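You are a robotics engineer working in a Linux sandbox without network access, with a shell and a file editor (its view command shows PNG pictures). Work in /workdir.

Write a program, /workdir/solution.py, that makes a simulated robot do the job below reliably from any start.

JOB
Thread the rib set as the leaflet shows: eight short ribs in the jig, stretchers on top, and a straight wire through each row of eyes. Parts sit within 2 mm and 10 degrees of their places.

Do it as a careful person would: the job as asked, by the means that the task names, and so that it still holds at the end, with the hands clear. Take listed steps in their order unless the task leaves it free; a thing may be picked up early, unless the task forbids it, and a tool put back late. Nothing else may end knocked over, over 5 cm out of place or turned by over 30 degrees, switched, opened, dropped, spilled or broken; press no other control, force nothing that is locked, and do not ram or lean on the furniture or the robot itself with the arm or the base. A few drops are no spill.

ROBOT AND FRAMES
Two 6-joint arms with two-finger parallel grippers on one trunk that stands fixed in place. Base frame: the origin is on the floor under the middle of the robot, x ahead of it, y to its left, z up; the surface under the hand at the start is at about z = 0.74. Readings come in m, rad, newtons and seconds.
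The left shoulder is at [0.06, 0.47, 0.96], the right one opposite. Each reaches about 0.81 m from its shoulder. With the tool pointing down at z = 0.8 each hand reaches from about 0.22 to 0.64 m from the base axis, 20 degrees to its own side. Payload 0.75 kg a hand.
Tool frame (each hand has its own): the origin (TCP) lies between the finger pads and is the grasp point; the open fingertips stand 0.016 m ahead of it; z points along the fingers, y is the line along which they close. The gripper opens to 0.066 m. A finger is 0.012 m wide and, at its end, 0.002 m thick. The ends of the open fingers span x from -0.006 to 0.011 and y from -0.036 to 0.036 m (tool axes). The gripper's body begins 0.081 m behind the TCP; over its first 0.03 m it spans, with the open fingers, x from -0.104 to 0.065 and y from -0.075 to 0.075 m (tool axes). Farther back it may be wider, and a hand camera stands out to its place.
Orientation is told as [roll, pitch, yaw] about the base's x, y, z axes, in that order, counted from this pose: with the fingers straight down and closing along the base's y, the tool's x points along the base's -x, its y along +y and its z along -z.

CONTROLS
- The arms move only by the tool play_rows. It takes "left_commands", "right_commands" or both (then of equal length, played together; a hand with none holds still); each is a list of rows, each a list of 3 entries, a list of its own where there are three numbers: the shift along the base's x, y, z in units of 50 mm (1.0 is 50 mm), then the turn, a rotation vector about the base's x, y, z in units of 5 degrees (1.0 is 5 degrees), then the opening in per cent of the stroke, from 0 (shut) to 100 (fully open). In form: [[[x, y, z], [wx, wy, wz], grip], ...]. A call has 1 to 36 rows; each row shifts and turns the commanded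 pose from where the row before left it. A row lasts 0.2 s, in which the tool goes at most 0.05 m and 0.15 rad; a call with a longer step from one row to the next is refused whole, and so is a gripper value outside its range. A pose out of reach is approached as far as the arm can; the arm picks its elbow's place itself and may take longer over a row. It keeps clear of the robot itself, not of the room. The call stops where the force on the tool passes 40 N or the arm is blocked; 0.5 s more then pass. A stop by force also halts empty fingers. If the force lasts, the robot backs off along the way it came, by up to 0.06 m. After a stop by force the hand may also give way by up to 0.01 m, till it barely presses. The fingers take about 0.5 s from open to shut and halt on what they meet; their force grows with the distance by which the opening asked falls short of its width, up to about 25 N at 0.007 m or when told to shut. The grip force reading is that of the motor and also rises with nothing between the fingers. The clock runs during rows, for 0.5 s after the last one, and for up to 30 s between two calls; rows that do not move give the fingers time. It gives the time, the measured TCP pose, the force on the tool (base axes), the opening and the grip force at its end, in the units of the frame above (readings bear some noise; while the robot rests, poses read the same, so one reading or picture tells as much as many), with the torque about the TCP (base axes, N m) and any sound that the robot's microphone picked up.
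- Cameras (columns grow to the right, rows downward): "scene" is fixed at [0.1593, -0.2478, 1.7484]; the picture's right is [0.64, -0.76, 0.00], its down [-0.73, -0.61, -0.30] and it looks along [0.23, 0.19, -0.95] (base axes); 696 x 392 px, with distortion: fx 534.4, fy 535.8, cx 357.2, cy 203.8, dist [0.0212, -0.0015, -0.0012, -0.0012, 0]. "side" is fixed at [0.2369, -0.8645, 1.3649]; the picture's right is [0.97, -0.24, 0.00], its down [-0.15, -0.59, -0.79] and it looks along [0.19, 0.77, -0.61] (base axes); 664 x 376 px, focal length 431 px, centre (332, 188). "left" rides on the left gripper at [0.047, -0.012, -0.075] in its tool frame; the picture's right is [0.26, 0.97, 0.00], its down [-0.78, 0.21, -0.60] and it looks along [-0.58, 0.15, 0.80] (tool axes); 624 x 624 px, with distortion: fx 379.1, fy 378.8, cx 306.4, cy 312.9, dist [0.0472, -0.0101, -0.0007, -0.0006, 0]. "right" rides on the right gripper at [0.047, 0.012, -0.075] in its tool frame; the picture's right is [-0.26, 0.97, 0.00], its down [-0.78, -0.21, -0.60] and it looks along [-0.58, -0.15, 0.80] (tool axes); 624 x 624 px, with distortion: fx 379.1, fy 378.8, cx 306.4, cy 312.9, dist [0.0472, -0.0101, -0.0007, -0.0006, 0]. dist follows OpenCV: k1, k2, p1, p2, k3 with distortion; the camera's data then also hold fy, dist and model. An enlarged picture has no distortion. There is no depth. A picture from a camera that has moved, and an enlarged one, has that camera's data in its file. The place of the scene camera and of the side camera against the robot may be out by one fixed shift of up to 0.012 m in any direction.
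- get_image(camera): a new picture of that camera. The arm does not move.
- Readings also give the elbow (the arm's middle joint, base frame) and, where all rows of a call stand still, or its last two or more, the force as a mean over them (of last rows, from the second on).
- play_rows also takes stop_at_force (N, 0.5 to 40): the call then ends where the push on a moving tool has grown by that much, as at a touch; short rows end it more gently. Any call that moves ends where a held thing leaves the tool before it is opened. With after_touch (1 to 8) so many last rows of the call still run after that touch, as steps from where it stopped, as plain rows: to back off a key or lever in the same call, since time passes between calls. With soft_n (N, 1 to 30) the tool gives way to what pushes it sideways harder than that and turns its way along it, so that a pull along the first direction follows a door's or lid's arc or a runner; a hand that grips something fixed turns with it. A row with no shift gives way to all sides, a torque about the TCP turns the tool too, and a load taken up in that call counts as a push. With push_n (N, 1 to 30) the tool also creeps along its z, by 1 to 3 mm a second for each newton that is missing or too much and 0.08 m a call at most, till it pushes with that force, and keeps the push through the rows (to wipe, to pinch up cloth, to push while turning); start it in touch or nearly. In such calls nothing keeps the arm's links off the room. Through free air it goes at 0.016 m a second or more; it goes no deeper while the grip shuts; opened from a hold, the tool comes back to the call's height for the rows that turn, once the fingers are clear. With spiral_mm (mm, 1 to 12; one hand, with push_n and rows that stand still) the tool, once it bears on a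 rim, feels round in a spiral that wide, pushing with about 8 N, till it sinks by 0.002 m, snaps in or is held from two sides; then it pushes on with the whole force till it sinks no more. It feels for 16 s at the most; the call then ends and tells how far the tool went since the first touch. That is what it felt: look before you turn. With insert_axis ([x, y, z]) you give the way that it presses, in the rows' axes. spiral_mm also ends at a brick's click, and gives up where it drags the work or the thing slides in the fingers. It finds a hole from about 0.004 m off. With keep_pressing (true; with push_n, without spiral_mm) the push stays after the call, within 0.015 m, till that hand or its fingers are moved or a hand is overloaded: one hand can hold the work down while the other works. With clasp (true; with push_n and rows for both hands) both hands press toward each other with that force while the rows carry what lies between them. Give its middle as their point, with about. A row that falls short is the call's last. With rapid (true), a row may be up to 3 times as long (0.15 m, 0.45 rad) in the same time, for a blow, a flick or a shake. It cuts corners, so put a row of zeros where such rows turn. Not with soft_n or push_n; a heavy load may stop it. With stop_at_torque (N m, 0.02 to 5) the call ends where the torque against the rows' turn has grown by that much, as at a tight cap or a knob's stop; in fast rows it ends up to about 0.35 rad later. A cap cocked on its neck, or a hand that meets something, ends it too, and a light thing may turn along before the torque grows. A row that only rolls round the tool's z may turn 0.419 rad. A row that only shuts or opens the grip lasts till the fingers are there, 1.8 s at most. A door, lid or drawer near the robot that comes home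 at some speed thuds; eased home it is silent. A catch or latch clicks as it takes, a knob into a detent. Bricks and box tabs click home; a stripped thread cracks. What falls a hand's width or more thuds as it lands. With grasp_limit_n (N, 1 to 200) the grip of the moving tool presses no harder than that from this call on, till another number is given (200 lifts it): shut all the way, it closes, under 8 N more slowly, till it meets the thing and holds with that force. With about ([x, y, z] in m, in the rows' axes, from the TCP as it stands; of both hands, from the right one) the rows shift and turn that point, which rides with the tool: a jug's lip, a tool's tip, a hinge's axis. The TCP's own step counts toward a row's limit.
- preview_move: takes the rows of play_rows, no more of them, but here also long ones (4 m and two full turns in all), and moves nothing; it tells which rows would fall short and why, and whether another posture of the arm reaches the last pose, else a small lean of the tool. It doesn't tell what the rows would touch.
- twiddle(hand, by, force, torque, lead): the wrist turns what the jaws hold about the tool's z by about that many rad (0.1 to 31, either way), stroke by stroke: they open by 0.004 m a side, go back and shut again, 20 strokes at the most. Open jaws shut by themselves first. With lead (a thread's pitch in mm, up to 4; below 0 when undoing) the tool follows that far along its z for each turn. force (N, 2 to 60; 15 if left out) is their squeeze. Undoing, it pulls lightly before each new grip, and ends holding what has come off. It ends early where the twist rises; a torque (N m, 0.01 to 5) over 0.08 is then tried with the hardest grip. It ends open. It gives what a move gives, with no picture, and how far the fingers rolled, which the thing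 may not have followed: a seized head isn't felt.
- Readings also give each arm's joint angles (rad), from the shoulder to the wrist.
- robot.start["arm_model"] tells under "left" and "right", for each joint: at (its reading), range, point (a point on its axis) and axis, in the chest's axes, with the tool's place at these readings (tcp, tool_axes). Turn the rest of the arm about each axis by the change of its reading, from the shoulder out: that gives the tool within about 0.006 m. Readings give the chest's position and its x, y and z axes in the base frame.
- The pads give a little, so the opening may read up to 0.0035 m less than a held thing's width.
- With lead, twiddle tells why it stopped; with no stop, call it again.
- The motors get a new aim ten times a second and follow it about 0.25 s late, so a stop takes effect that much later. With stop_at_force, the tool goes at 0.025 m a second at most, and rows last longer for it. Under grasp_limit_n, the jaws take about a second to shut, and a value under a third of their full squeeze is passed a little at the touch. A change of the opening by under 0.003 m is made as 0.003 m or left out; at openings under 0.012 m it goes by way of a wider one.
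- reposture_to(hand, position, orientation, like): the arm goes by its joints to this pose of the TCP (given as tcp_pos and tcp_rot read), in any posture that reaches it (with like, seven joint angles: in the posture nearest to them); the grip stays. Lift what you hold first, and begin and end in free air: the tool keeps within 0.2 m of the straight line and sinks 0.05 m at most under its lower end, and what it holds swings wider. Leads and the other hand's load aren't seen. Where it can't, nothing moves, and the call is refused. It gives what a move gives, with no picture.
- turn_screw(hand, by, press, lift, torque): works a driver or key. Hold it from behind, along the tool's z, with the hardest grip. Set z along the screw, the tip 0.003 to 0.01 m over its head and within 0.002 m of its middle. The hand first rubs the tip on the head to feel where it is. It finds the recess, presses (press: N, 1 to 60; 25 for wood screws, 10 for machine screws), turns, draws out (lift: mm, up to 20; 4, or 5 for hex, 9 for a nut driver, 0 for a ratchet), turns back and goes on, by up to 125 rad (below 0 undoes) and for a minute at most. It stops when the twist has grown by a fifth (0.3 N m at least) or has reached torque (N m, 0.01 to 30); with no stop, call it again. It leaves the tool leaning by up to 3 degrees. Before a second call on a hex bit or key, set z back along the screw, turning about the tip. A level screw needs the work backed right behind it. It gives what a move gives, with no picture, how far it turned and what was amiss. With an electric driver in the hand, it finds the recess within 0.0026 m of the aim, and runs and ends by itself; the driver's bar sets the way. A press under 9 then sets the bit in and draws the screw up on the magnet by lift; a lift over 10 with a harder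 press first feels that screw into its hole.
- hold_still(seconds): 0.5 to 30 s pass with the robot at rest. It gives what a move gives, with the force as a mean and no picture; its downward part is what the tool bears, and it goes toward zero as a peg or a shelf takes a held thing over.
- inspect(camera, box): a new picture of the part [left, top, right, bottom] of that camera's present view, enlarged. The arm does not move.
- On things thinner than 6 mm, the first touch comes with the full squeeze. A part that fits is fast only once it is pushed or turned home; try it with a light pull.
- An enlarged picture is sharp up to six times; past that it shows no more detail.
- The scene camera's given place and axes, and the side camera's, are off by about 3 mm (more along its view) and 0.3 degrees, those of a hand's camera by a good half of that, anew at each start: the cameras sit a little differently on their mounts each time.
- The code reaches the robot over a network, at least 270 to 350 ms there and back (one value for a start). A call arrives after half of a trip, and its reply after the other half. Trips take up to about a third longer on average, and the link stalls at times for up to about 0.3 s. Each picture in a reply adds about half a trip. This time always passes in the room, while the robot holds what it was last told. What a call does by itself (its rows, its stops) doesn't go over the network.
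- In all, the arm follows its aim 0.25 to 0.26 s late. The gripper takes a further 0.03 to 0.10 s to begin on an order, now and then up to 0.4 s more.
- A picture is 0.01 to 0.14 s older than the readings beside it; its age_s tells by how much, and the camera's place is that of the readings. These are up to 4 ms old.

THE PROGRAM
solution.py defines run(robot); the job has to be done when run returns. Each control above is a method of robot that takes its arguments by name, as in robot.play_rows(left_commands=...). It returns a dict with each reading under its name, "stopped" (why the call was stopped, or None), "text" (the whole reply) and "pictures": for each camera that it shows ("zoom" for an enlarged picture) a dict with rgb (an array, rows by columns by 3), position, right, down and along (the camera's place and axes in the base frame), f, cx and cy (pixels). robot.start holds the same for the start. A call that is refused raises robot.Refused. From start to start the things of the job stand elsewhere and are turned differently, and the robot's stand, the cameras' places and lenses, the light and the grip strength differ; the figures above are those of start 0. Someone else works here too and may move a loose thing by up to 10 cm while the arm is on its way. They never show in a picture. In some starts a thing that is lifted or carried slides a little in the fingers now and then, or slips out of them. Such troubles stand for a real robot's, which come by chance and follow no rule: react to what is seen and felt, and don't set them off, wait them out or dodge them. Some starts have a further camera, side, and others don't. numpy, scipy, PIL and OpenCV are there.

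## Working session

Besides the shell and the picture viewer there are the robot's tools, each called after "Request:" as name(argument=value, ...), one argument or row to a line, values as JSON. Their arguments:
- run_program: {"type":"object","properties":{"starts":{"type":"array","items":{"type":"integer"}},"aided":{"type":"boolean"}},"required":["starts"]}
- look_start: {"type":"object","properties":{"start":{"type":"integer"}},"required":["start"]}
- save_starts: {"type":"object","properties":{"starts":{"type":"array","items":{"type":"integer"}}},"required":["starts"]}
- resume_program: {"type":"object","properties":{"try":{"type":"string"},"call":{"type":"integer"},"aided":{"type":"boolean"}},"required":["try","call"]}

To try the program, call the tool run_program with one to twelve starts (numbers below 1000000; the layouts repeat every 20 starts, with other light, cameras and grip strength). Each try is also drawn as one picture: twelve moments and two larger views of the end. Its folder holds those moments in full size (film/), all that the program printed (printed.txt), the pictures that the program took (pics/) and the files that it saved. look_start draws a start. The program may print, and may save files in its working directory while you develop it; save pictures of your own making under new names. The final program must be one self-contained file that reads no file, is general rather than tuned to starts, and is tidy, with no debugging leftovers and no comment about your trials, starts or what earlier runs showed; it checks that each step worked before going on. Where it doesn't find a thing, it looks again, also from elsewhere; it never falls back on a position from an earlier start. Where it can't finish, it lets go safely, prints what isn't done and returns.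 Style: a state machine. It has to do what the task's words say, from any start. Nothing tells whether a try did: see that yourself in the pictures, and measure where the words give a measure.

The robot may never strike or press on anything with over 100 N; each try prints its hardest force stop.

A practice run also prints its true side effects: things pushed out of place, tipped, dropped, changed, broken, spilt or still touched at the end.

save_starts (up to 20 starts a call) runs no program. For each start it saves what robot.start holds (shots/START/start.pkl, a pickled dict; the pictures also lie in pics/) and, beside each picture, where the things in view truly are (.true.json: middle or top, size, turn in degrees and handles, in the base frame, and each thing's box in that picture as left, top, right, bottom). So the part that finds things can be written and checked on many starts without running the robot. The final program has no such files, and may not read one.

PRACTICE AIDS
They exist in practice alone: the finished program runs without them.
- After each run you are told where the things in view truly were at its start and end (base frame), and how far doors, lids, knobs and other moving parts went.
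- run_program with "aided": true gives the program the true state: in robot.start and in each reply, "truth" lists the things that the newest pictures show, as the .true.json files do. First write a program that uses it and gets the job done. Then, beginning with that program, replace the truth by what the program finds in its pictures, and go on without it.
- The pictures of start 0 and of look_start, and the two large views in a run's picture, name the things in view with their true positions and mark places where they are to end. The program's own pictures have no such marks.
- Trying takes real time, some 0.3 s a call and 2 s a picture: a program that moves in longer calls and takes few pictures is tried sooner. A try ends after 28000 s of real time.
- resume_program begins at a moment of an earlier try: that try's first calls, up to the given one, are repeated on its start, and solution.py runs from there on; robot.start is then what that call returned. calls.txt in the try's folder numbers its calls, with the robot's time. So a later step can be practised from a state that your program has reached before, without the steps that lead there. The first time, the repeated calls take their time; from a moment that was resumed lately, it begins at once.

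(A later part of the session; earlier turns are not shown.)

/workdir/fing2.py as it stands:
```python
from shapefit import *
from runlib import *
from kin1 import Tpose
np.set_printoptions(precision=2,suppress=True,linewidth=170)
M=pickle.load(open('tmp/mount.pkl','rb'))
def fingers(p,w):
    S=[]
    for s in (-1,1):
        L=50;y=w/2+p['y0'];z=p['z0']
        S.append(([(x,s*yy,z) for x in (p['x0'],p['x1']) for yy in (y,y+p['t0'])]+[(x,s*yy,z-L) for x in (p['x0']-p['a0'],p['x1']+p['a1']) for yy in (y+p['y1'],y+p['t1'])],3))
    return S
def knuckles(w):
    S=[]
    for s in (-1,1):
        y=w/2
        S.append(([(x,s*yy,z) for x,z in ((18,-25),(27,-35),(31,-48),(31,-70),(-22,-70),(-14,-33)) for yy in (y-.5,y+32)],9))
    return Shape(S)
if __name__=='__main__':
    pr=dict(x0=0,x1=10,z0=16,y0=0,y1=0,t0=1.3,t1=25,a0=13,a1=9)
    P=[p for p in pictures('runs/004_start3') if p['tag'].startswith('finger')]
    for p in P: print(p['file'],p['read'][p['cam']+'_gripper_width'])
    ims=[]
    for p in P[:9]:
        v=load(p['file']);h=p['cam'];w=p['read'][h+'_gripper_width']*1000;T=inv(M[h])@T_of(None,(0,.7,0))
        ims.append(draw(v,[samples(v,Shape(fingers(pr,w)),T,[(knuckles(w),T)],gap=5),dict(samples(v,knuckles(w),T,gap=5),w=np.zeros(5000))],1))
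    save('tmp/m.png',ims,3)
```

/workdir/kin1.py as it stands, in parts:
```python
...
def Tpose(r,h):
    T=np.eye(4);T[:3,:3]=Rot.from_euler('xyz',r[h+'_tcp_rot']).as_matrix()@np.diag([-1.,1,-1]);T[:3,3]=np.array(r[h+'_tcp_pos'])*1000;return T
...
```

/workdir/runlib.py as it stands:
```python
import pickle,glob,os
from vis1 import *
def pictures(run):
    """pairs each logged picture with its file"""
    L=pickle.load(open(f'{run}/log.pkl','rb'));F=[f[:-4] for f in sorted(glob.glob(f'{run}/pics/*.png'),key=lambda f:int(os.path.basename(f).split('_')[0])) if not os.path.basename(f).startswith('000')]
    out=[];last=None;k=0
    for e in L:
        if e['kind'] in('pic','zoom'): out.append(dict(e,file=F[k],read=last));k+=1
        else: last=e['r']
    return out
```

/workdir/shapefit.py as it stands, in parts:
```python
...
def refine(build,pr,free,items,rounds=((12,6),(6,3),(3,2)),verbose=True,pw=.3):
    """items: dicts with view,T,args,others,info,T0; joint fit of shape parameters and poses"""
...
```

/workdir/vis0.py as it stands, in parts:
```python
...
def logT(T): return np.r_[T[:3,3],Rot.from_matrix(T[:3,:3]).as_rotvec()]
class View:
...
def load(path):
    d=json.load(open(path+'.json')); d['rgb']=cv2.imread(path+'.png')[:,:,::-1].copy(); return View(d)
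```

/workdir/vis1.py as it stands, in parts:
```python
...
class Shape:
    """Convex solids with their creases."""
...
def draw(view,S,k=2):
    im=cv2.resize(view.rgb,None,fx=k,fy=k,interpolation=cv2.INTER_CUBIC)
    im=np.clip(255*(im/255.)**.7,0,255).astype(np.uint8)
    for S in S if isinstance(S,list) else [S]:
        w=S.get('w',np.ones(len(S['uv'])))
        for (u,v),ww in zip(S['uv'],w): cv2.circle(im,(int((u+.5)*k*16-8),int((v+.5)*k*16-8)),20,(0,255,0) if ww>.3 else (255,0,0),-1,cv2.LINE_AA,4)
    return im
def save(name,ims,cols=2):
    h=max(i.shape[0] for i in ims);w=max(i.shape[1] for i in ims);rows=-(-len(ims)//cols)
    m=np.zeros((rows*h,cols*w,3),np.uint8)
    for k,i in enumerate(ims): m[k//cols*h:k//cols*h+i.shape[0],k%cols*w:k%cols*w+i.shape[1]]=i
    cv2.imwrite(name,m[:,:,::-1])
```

View /workdir/tmp/m.png

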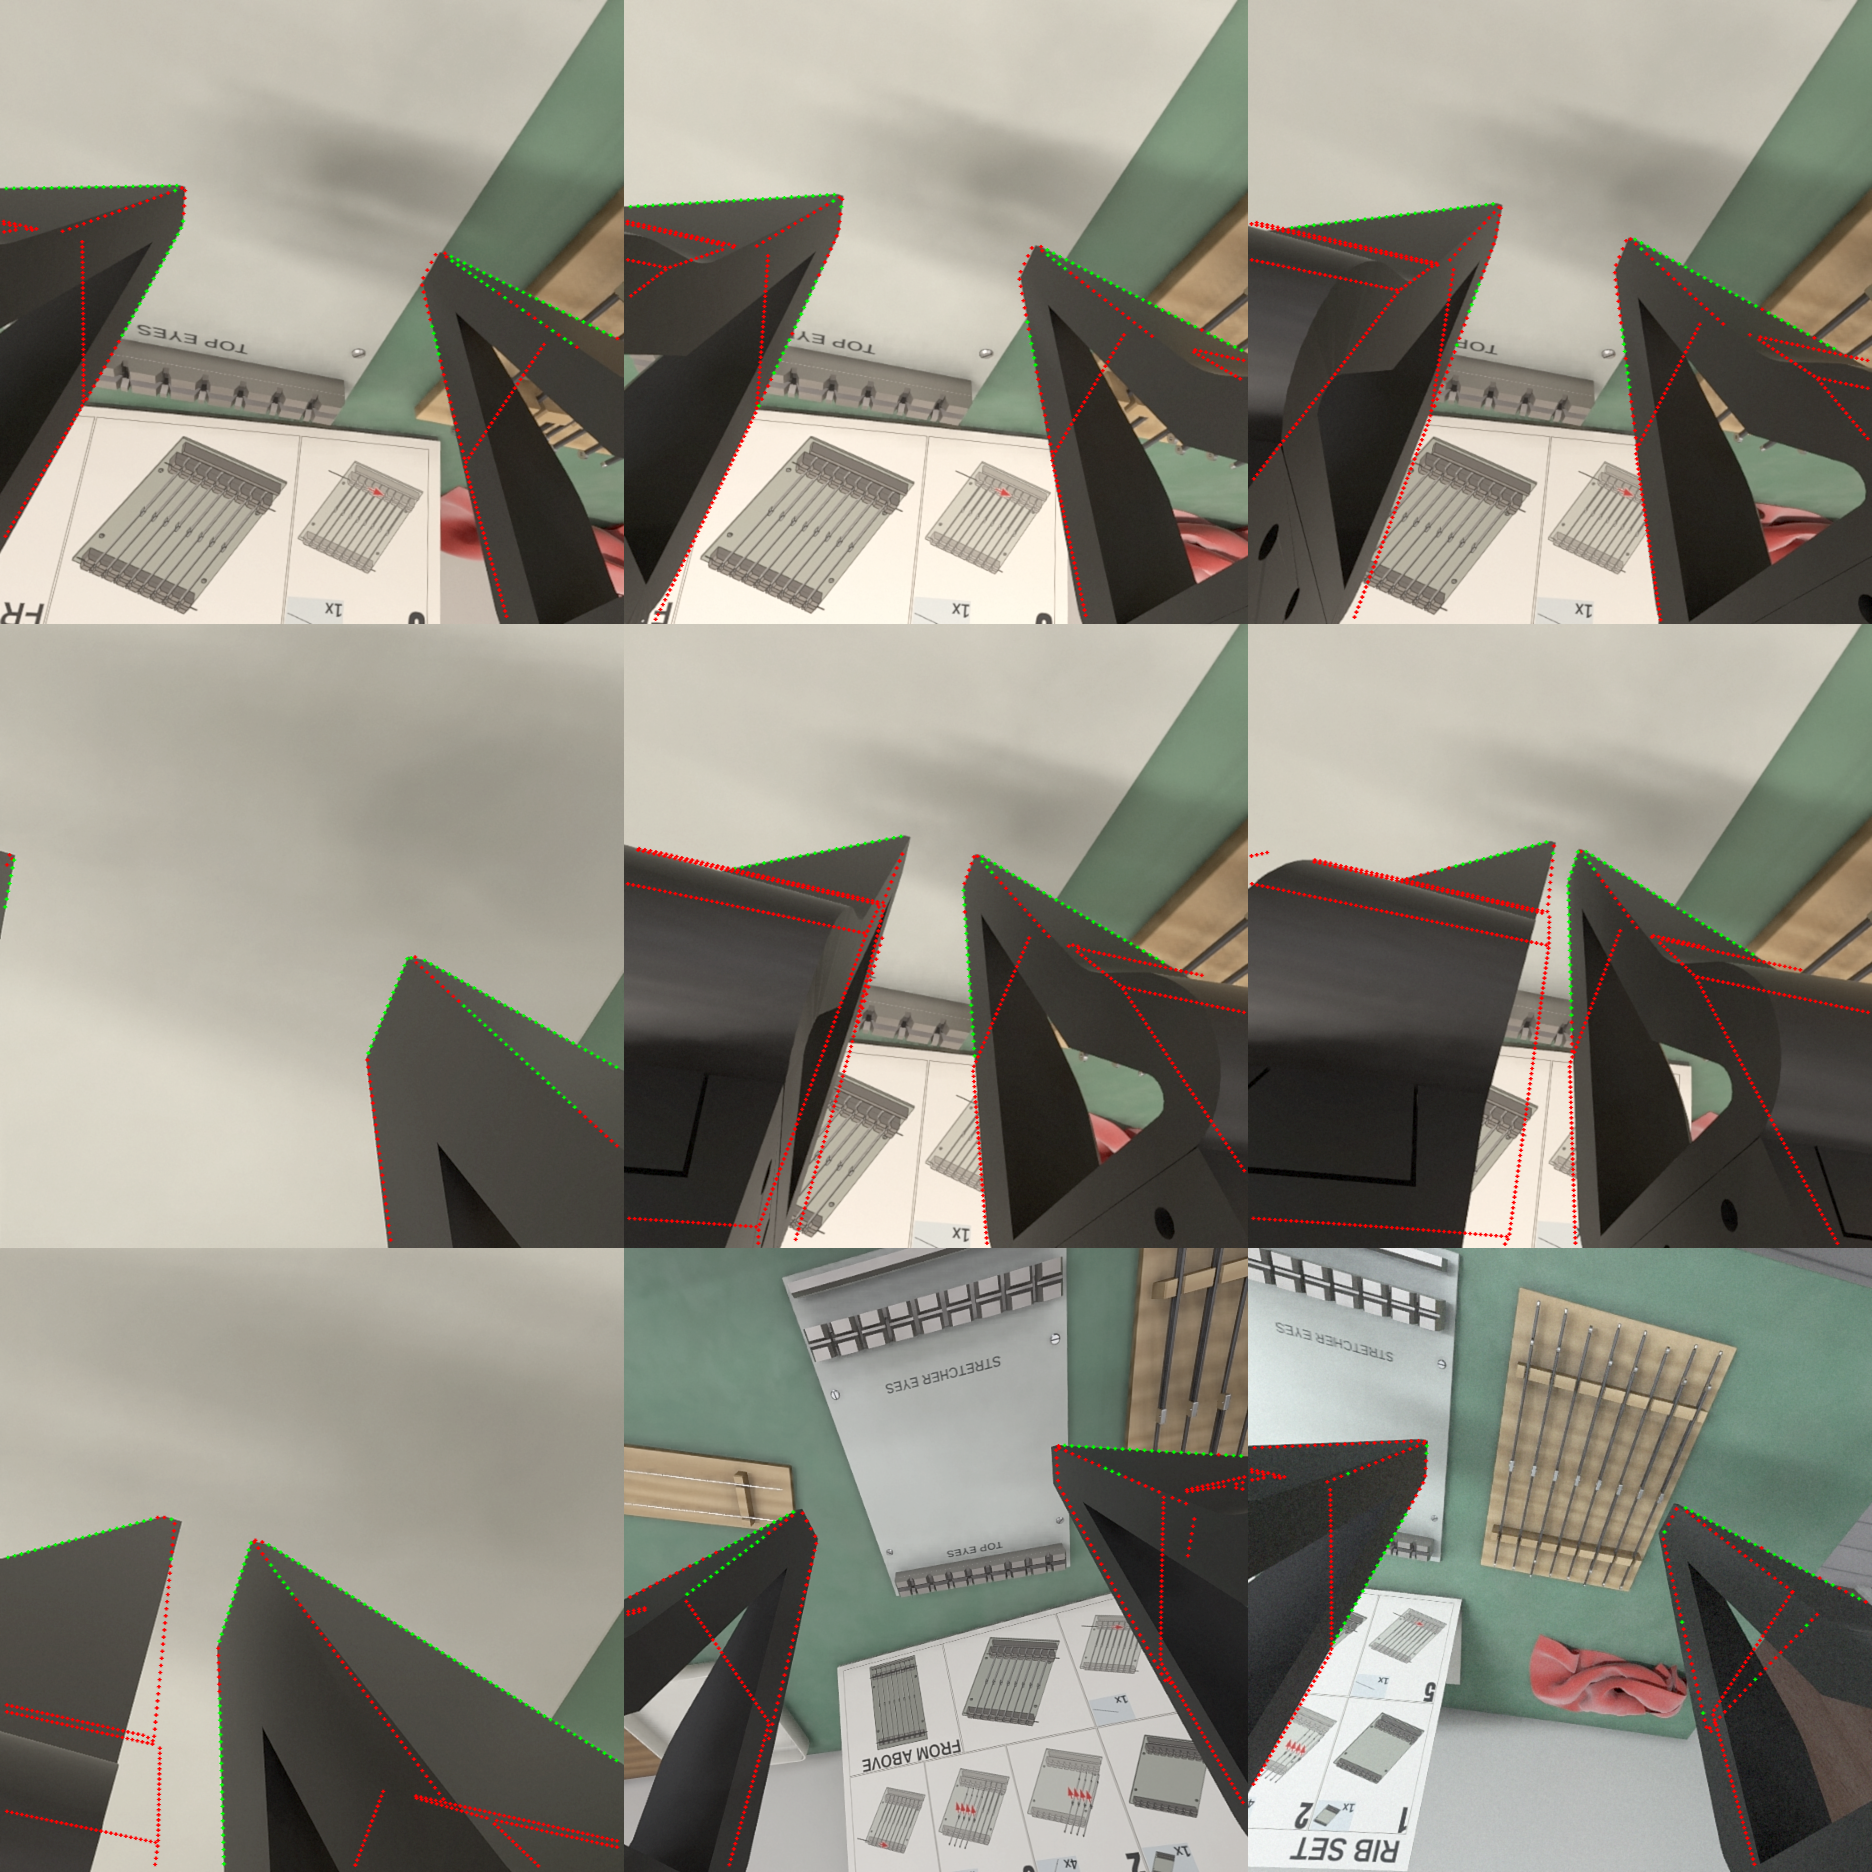

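```bash
cd /workdir && cat > fing4.py <<'EOF'
from fing2 import *
def fingers(p,w):
    S=[]
    for s in (-1,1):
        L=45;y=w/2+p['y0'];z=p['z0']
        S.append(([(x,s*yy,z) for x in (p['x0'],p['x1']) for yy in (y,y+p['t0'])]+[(p['x0']-p['a0'],s*(y+p['y1']),z-L),(p['x0']-p['a0'],s*(y+p['t1']),z-L),(p['x1']+p['a1'],s*(y+p['y2']),z-L),(p['x1']+p['a2'],s*(y+p['t1']),z-L)],3))
    return S
def knuckles(w):
    S=[]
    for s in (-1,1):
        y=w/2
        S.append(([(x,s*yy,z) for x,z in ((17,-26),(23,-38),(26,-48),(26,-70),(-22,-70),(-13,-26)) for yy in (y+(16-z)*.07,y+34)],9))
    return Shape(S)
if __name__=='__main__':
  pr=dict(x0=0,x1=10,z0=16,y0=0,y1=3.5,y2=5,t0=1.3,t1=20.5,a0=13,a1=9,a2=9)
  P=[p for p in pictures('runs/004_start3') if p['tag'].startswith('finger') and p['tag']!='finger 0']
  items=[]
  for p in P:
    v=load(p['file']);h=p['cam'];w=p['read'][h+'_gripper_width']*1000;T=inv(M[h])
    items.append(dict(view=v,T=T,T0=T,args=(w,),others=[(knuckles(w),T)],info=np.diag(1/np.r_[[1.]*3,[.003]*3]**2),h=h,name=p['file'][-9:]))
  for s in range(20):
    st=pickle.load(open(f'shots/{s}/start.pkl','rb'))
    for h in ('left','right'):
        v=View(st['pictures'][h]);T=inv(M[h]);w=66.
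        items.append(dict(view=v,T=T,T0=T,args=(w,),others=[(knuckles(w),T)],info=np.diag(1/np.r_[[1.]*3,[.003]*3]**2),h=h,name=s,given=inv(Tpose(st,h))@v.T))
  refine(fingers,pr,list(pr),items,((12,6),(6,),(6,),(6,4),(4,),(4,),(4,),(4,)),pw=.3)
  D=[]
  for it in items:
    m=inv(it['T']);h=it['h'];D.append(m[:3,3]-M[h][:3,3])
    if 'given' not in it or it['name']<6: print(it['name'],h,m[:3,3]-M[h][:3,3],np.degrees(logT(m@inv(M[h]))[3:]),it['given'][:3,3]-M[h][:3,3] if 'given' in it else '',round(it['S']['w'].mean(),2))
  D=np.array(D[-40:]);print(D[::2].mean(0),D[1::2].mean(0),D.std(0))
  save('tmp/m.png',[draw(it['view'],[it['S']],1) for it in items[:7]+items[15:17]],3)
  print({k:round(float(v),2) for k,v in pr.items()})
EOF
python fing4.py
```

```text
rms 1.124 step 1.132
rms 0.789 step 0.345
rms 0.719 step 0.283
rms 0.563 step 0.211
rms 0.551 step 0.159
rms 0.549 step 0.117
rms 0.546 step 0.101
rms 0.542 step 0.101
x0=-0.89(0.20), x1=9.14(0.17), z0=16.57(0.25), y0=0.11(0.07), y1=4.08(0.12), y2=4.80(0.13), t0=1.46(0.18), t1=21.71(0.43), a0=15.42(0.27), a1=8.59(0.09), a2=8.86(0.14)
/146_left left [-1.   -0.03  0.42] [-0.01 -0.02  0.05]  0.61
/149_left left [-0.86 -0.11  0.16] [-0.01 -0.02  0.06]  0.53
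/151_left left [-0.79 -0.34  0.05] [-0.   -0.02  0.04]  0.51
/152_zoom left [-1.02 -0.43  1.2 ] [ 0.06 -0.05  0.07]  0.87
/154_left left [-0.69 -0.47 -0.06] [ 0.02 -0.02  0.03]  0.55
/157_left left [-0.59 -0.56 -0.15] [ 0.02 -0.01  0.03]  0.63
/158_zoom left [-0.7  -0.31  0.21] [ 0.09 -0.03  0.15]  0.65
/163_zoom left [-1.09 -0.06  0.3 ] [0.05 0.05 0.1 ]  0.9
/164_zoom left [-0.75 -0.79  0.31] [ 0.09 -0.04  0.05]  0.79
338_right right [ 0.47  0.54 -0.94] [-0.04 -0.01  0.02]  0.71
340_right right [ 0.38  0.5  -0.62] [-0.02 -0.01  0.  ]  0.71
342_right right [ 0.27  0.5  -0.32] [-0.02 -0.01  0.  ]  0.7
344_right right [0.11 0.46 0.04] [-0.01 -0.01 -0.01]  0.75
346_right right [0.11 0.46 0.06] [-0.01 -0.   -0.01]  0.79
0 left [ 0.61 -0.38  0.19] [0.   0.02 0.03] [0.54 0.5  0.21] 0.17
0 right [ 1.24  0.69 -0.49] [-0.03  0.04 -0.02] [-0.58  0.23 -0.11] 0.72
1 left [ 1.3   1.33 -0.55] [-0.04  0.03 -0.08] [-0.23  0.82 -0.13] 0.78
1 right [-1.13  0.3   0.84] [-0.03 -0.01 -0.04] [-0.35 -0.27  0.1 ] 0.67
2 left [-0.67 -0.23  0.1 ] [ 0.02 -0.02  0.01] [ 0.79 -0.67 -0.48] 0.29
2 right [ 1.17  0.74 -0.74] [-0.05  0.02  0.05] [-0.    0.69  0.13] 0.67
3 left [-0.94 -0.03  0.28] [ 0.   -0.02  0.05] [0.36 0.34 0.15] 0.51
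3 right [ 0.45  0.56 -0.87] [-0.03 -0.01  0.03] [-0.45 -0.14 -0.26] 0.71
4 left [ 1.08 -0.17  0.91] [ 0.03  0.04 -0.03] [ 0.32  0.92 -0.03] 0.78
4 right [-0.11 -0.46  0.63] [-0.02  0.01  0.07] [-0.57 -0.36  0.27] 0.74
5 left [ 0.88 -0.82  0.9 ] [0.02 0.06 0.07] [-0.44  0.53  0.05] 0.87
5 right [-0.96 -0.79  0.52] [ 0.08  0.   -0.08] [-0.17 -0.28  0.07] 0.29
[0.42 0.14 0.1 ] [-0.09 -0.14 -0.15] [0.93 0.83 0.67]
{'x0': -0.89, 'x1': 9.14, 'z0': 16.57, 'y0': 0.11, 'y1': 4.08, 'y2': 4.8, 't0': 1.46, 't1': 21.71, 'a0': 15.42, 'a1': 8.59, 'a2': 8.86}
```

```bash
cd /workdir && cat > fing5.py <<'EOF'
from fing4 import *
pr={'x0': -0.89, 'x1': 9.14, 'z0': 16.57, 'y0': 0.11, 'y1': 4.08, 'y2': 4.8, 't0': 1.46, 't1': 21.71, 'a0': 15.42, 'a1': 8.59, 'a2': 8.86}
sh=Shape(fingers(pr,66.));ims=[]
for s in range(20):
    st=pickle.load(open(f'shots/{s}/start.pkl','rb'))
    for h in ('left','right'):
        v=View(st['pictures'][h]);T=inv(M[h])
        T,S=fit(v,sh,T,[(knuckles(66.),T)],(16,10,6,4),np.diag(1/np.r_[[5.]*3,[.02]*3]**2))
        m=inv(T);print(s,h,m[:3,3]-M[h][:3,3],np.degrees(logT(m@inv(M[h]))[3:]),round(S['w'].mean(),2),round(v.f,1),round(v.fy,1),round(v.cx,1),round(v.cy,1),v.dist[:2],st[h+'_gripper_width'],(inv(Tpose(st,h))@v.T)[:3,3])
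        if s in (0,2): ims.append(draw(v,S,2)[300:1000])
save('tmp/m.png',ims,1)
EOF
python fing5.py
```

```text
0 left [-2.97  1.16 11.7 ] [-0.12 -0.04  0.38] 0.45 379.1 378.8 306.4 312.9 [ 0.05 -0.01] 0.066 [ 47.76 -12.   -75.8 ]
0 right [ 1.3   0.29 -1.  ] [-0.28  0.11 -0.14] 0.88 379.1 378.8 306.4 312.9 [ 0.05 -0.01] 0.066 [ 46.63  12.73 -73.87]
1 left [ 1.39  1.56 -0.88] [ 0.08  0.04 -0.02] 0.87 379.1 378.8 306.4 312.9 [ 0.05 -0.01] 0.0661 [ 46.99 -11.68 -76.14]
1 right [-1.31  0.1   1.29] [-0.18  0.01 -0.08] 0.86 379.1 378.8 306.4 312.9 [ 0.05 -0.01] 0.0661 [ 46.86  12.23 -73.66]
2 left [0.07 0.07 4.38] [ 0.13 -0.04  0.07] 0.86 379.1 378.8 306.4 312.9 [ 0.05 -0.01] 0.066 [ 48.01 -13.16 -76.49]
2 right [ 1.34  0.61 -1.2 ] [-0.23 -0.02  0.04] 0.84 379.1 378.8 306.4 312.9 [ 0.05 -0.01] 0.066 [ 47.21  13.19 -73.63]
3 left [-1.46 -0.    1.88] [ 0.21 -0.03  0.02] 0.81 379.1 378.8 306.4 312.9 [ 0.05 -0.01] 0.066 [ 47.58 -12.16 -75.86]
3 right [ 0.57  0.59 -1.07] [-0.07 -0.08  0.05] 0.79 379.1 378.8 306.4 312.9 [ 0.05 -0.01] 0.066 [ 46.76  12.36 -74.02]
4 left [ 1.18 -0.25  1.21] [ 0.03 -0.1  -0.08] 0.83 379.1 378.8 306.4 312.9 [ 0.05 -0.01] 0.066 [ 47.54 -11.58 -76.04]
4 right [-0.19 -0.35  0.86] [-0.    0.01  0.13] 0.8 379.1 378.8 306.4 312.9 [ 0.05 -0.01] 0.066 [ 46.64  12.14 -73.49]
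5 left [ 0.78 -0.84  1.05] [-0.01  0.11  0.09] 0.91 379.1 378.8 306.4 312.9 [ 0.05 -0.01] 0.066 [ 46.77 -11.97 -75.96]
5 right [-1.84 -0.82  2.72] [-0.08  0.14 -0.1 ] 0.76 379.1 378.8 306.4 312.9 [ 0.05 -0.01] 0.066 [ 47.04  12.22 -73.69]
6 left [ 1.88 -0.77  1.01] [ 0.22 -0.05 -0.  ] 0.76 379.1 378.8 306.4 312.9 [ 0.05 -0.01] 0.066 [ 47.62 -12.95 -75.97]
6 right [ 0.75 -2.38  3.82] [ 0.17 -0.02 -0.86] 0.47 379.1 378.8 306.4 312.9 [ 0.05 -0.01] 0.066 [ 47.32  13.19 -74.14]
7 left [ 1.15 -1.09 -1.9 ] [ 0.19 -0.02  0.12] 0.82 379.1 378.8 306.4 312.9 [ 0.05 -0.01] 0.066 [ 46.63 -12.05 -76.27]
7 right [ 0.27 -0.16 -4.4 ] [-0.21 -0.02 -0.05] 0.78 379.1 378.8 306.4 312.9 [ 0.05 -0.01] 0.066 [ 48.1   12.34 -72.88]
8 left [ 2.06  1.32 -0.94] [ 0.06 -0.06 -0.16] 0.81 379.1 378.8 306.4 312.9 [ 0.05 -0.01] 0.066 [ 47.94 -13.14 -75.68]
8 right [ 2.44 -0.15 -3.24] [-0.13  0.04  0.15] 0.83 379.1 378.8 306.4 312.9 [ 0.05 -0.01] 0.066 [ 47.36  13.09 -73.52]
9 left [ 2.32 -0.08 -0.62] [0.02 0.06 0.02] 0.87 379.1 378.8 306.4 312.9 [ 0.05 -0.01] 0.066 [ 46.58 -12.03 -75.91]
9 right [ 0.17 -2.19  4.55] [ 0.03 -0.06 -0.94] 0.54 379.1 378.8 306.4 312.9 [ 0.05 -0.01] 0.066 [ 46.97  11.63 -73.68]
10 left [0.5  2.19 5.45] [-0.18 -0.05  1.11] 0.51 379.1 378.8 306.4 312.9 [ 0.05 -0.01] 0.066 [ 47.6  -11.93 -76.12]
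10 right [-0.    0.68 -0.82] [-0.1  -0.03 -0.05] 0.81 379.1 378.8 306.4 312.9 [ 0.05 -0.01] 0.066 [ 46.44  12.52 -73.71]
11 left [ 2.95 -0.42 -3.99] [-0.   -0.11  0.08] 0.84 379.1 378.8 306.4 312.9 [ 0.05 -0.01] 0.066 [ 47.72 -12.73 -75.65]
11 right [-0.12 -1.84  0.95] [-0.08  0.05 -0.03] 0.81 379.1 378.8 306.4 312.9 [ 0.05 -0.01] 0.066 [ 47.62  12.87 -73.91]
12 left [ 0.11 -0.9   0.24] [ 0.13  0.01 -0.  ] 0.82 379.1 378.8 306.4 312.9 [ 0.05 -0.01] 0.066 [ 46.4  -12.46 -75.89]
12 right [-1.67 -1.76  2.06] [-0.18 -0.28  0.08] 0.71 379.1 378.8 306.4 312.9 [ 0.05 -0.01] 0.066 [ 47.74  12.1  -73.82]
13 left [ 2.86 -0.07 -1.61] [ 0.08 -0.05  0.05] 0.79 379.1 378.8 306.4 312.9 [ 0.05 -0.01] 0.0661 [ 47.56 -13.12 -76.04]
13 right [ 3.31  0.08 -9.39] [ 0.38 -0.13 -0.74] 0.14 379.1 378.8 306.4 312.9 [ 0.05 -0.01] 0.0661 [ 47.49  12.98 -73.67]
14 left [ 0.59  0.33 -1.99] [-0.02 -0.06  0.03] 0.27 379.1 378.8 306.4 312.9 [ 0.05 -0.01] 0.0661 [ 46.54 -12.62 -76.1 ]
14 right [-0.53 -0.22 -2.16] [-0.08 -0.01 -0.15] 0.79 379.1 378.8 306.4 312.9 [ 0.05 -0.01] 0.0661 [ 47.47  12.15 -73.89]
15 left [0.1  0.53 2.28] [0.14 0.11 0.02] 0.81 379.1 378.8 306.4 312.9 [ 0.05 -0.01] 0.066 [ 46.36 -12.97 -75.83]
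15 right [ 2.06 -2.74  0.06] [ 1.04  0.35 -1.59] 0.16 379.1 378.8 306.4 312.9 [ 0.05 -0.01] 0.066 [ 47.77  12.33 -73.99]
16 left [ 0.22 -0.12  1.56] [ 0.3   0.06 -0.11] 0.83 379.1 378.8 306.4 312.9 [ 0.05 -0.01] 0.0661 [ 47.07 -11.91 -76.02]
16 right [ 0.91  0.47 -1.71] [-0.05  0.12 -0.04] 0.82 379.1 378.8 306.4 312.9 [ 0.05 -0.01] 0.0661 [ 46.54  12.36 -73.88]
17 left [ 1.54 -0.47 -1.26] [ 0.06 -0.09  0.1 ] 0.86 379.1 378.8 306.4 312.9 [ 0.05 -0.01] 0.066 [ 47.41 -13.27 -76.12]
17 right [-2.76  0.11  0.34] [-0.03  0.02 -0.08] 0.74 379.1 378.8 306.4 312.9 [ 0.05 -0.01] 0.066 [ 47.32  12.6  -74.18]
18 left [1.83 0.45 0.43] [-0.01 -0.13  0.07] 0.79 379.1 378.8 306.4 312.9 [ 0.05 -0.01] 0.066 [ 46.42 -13.31 -76.19]
18 right [ 0.23 -0.05 -1.49] [-0.13 -0.08  0.19] 0.86 379.1 378.8 306.4 312.9 [ 0.05 -0.01] 0.066 [ 47.98  11.94 -73.5 ]
19 left [ 1.18  1.29 -1.75] [-0.07 -0.02  0.  ] 0.86 379.1 378.8 306.4 312.9 [ 0.05 -0.01] 0.066 [ 47.85 -12.84 -76.04]
19 right [ 0.98  1.31 -0.56] [0.01 0.02 0.1 ] 0.85 379.1 378.8 306.4 312.9 [ 0.05 -0.01] 0.066 [ 47.    13.07 -74.1 ]
```

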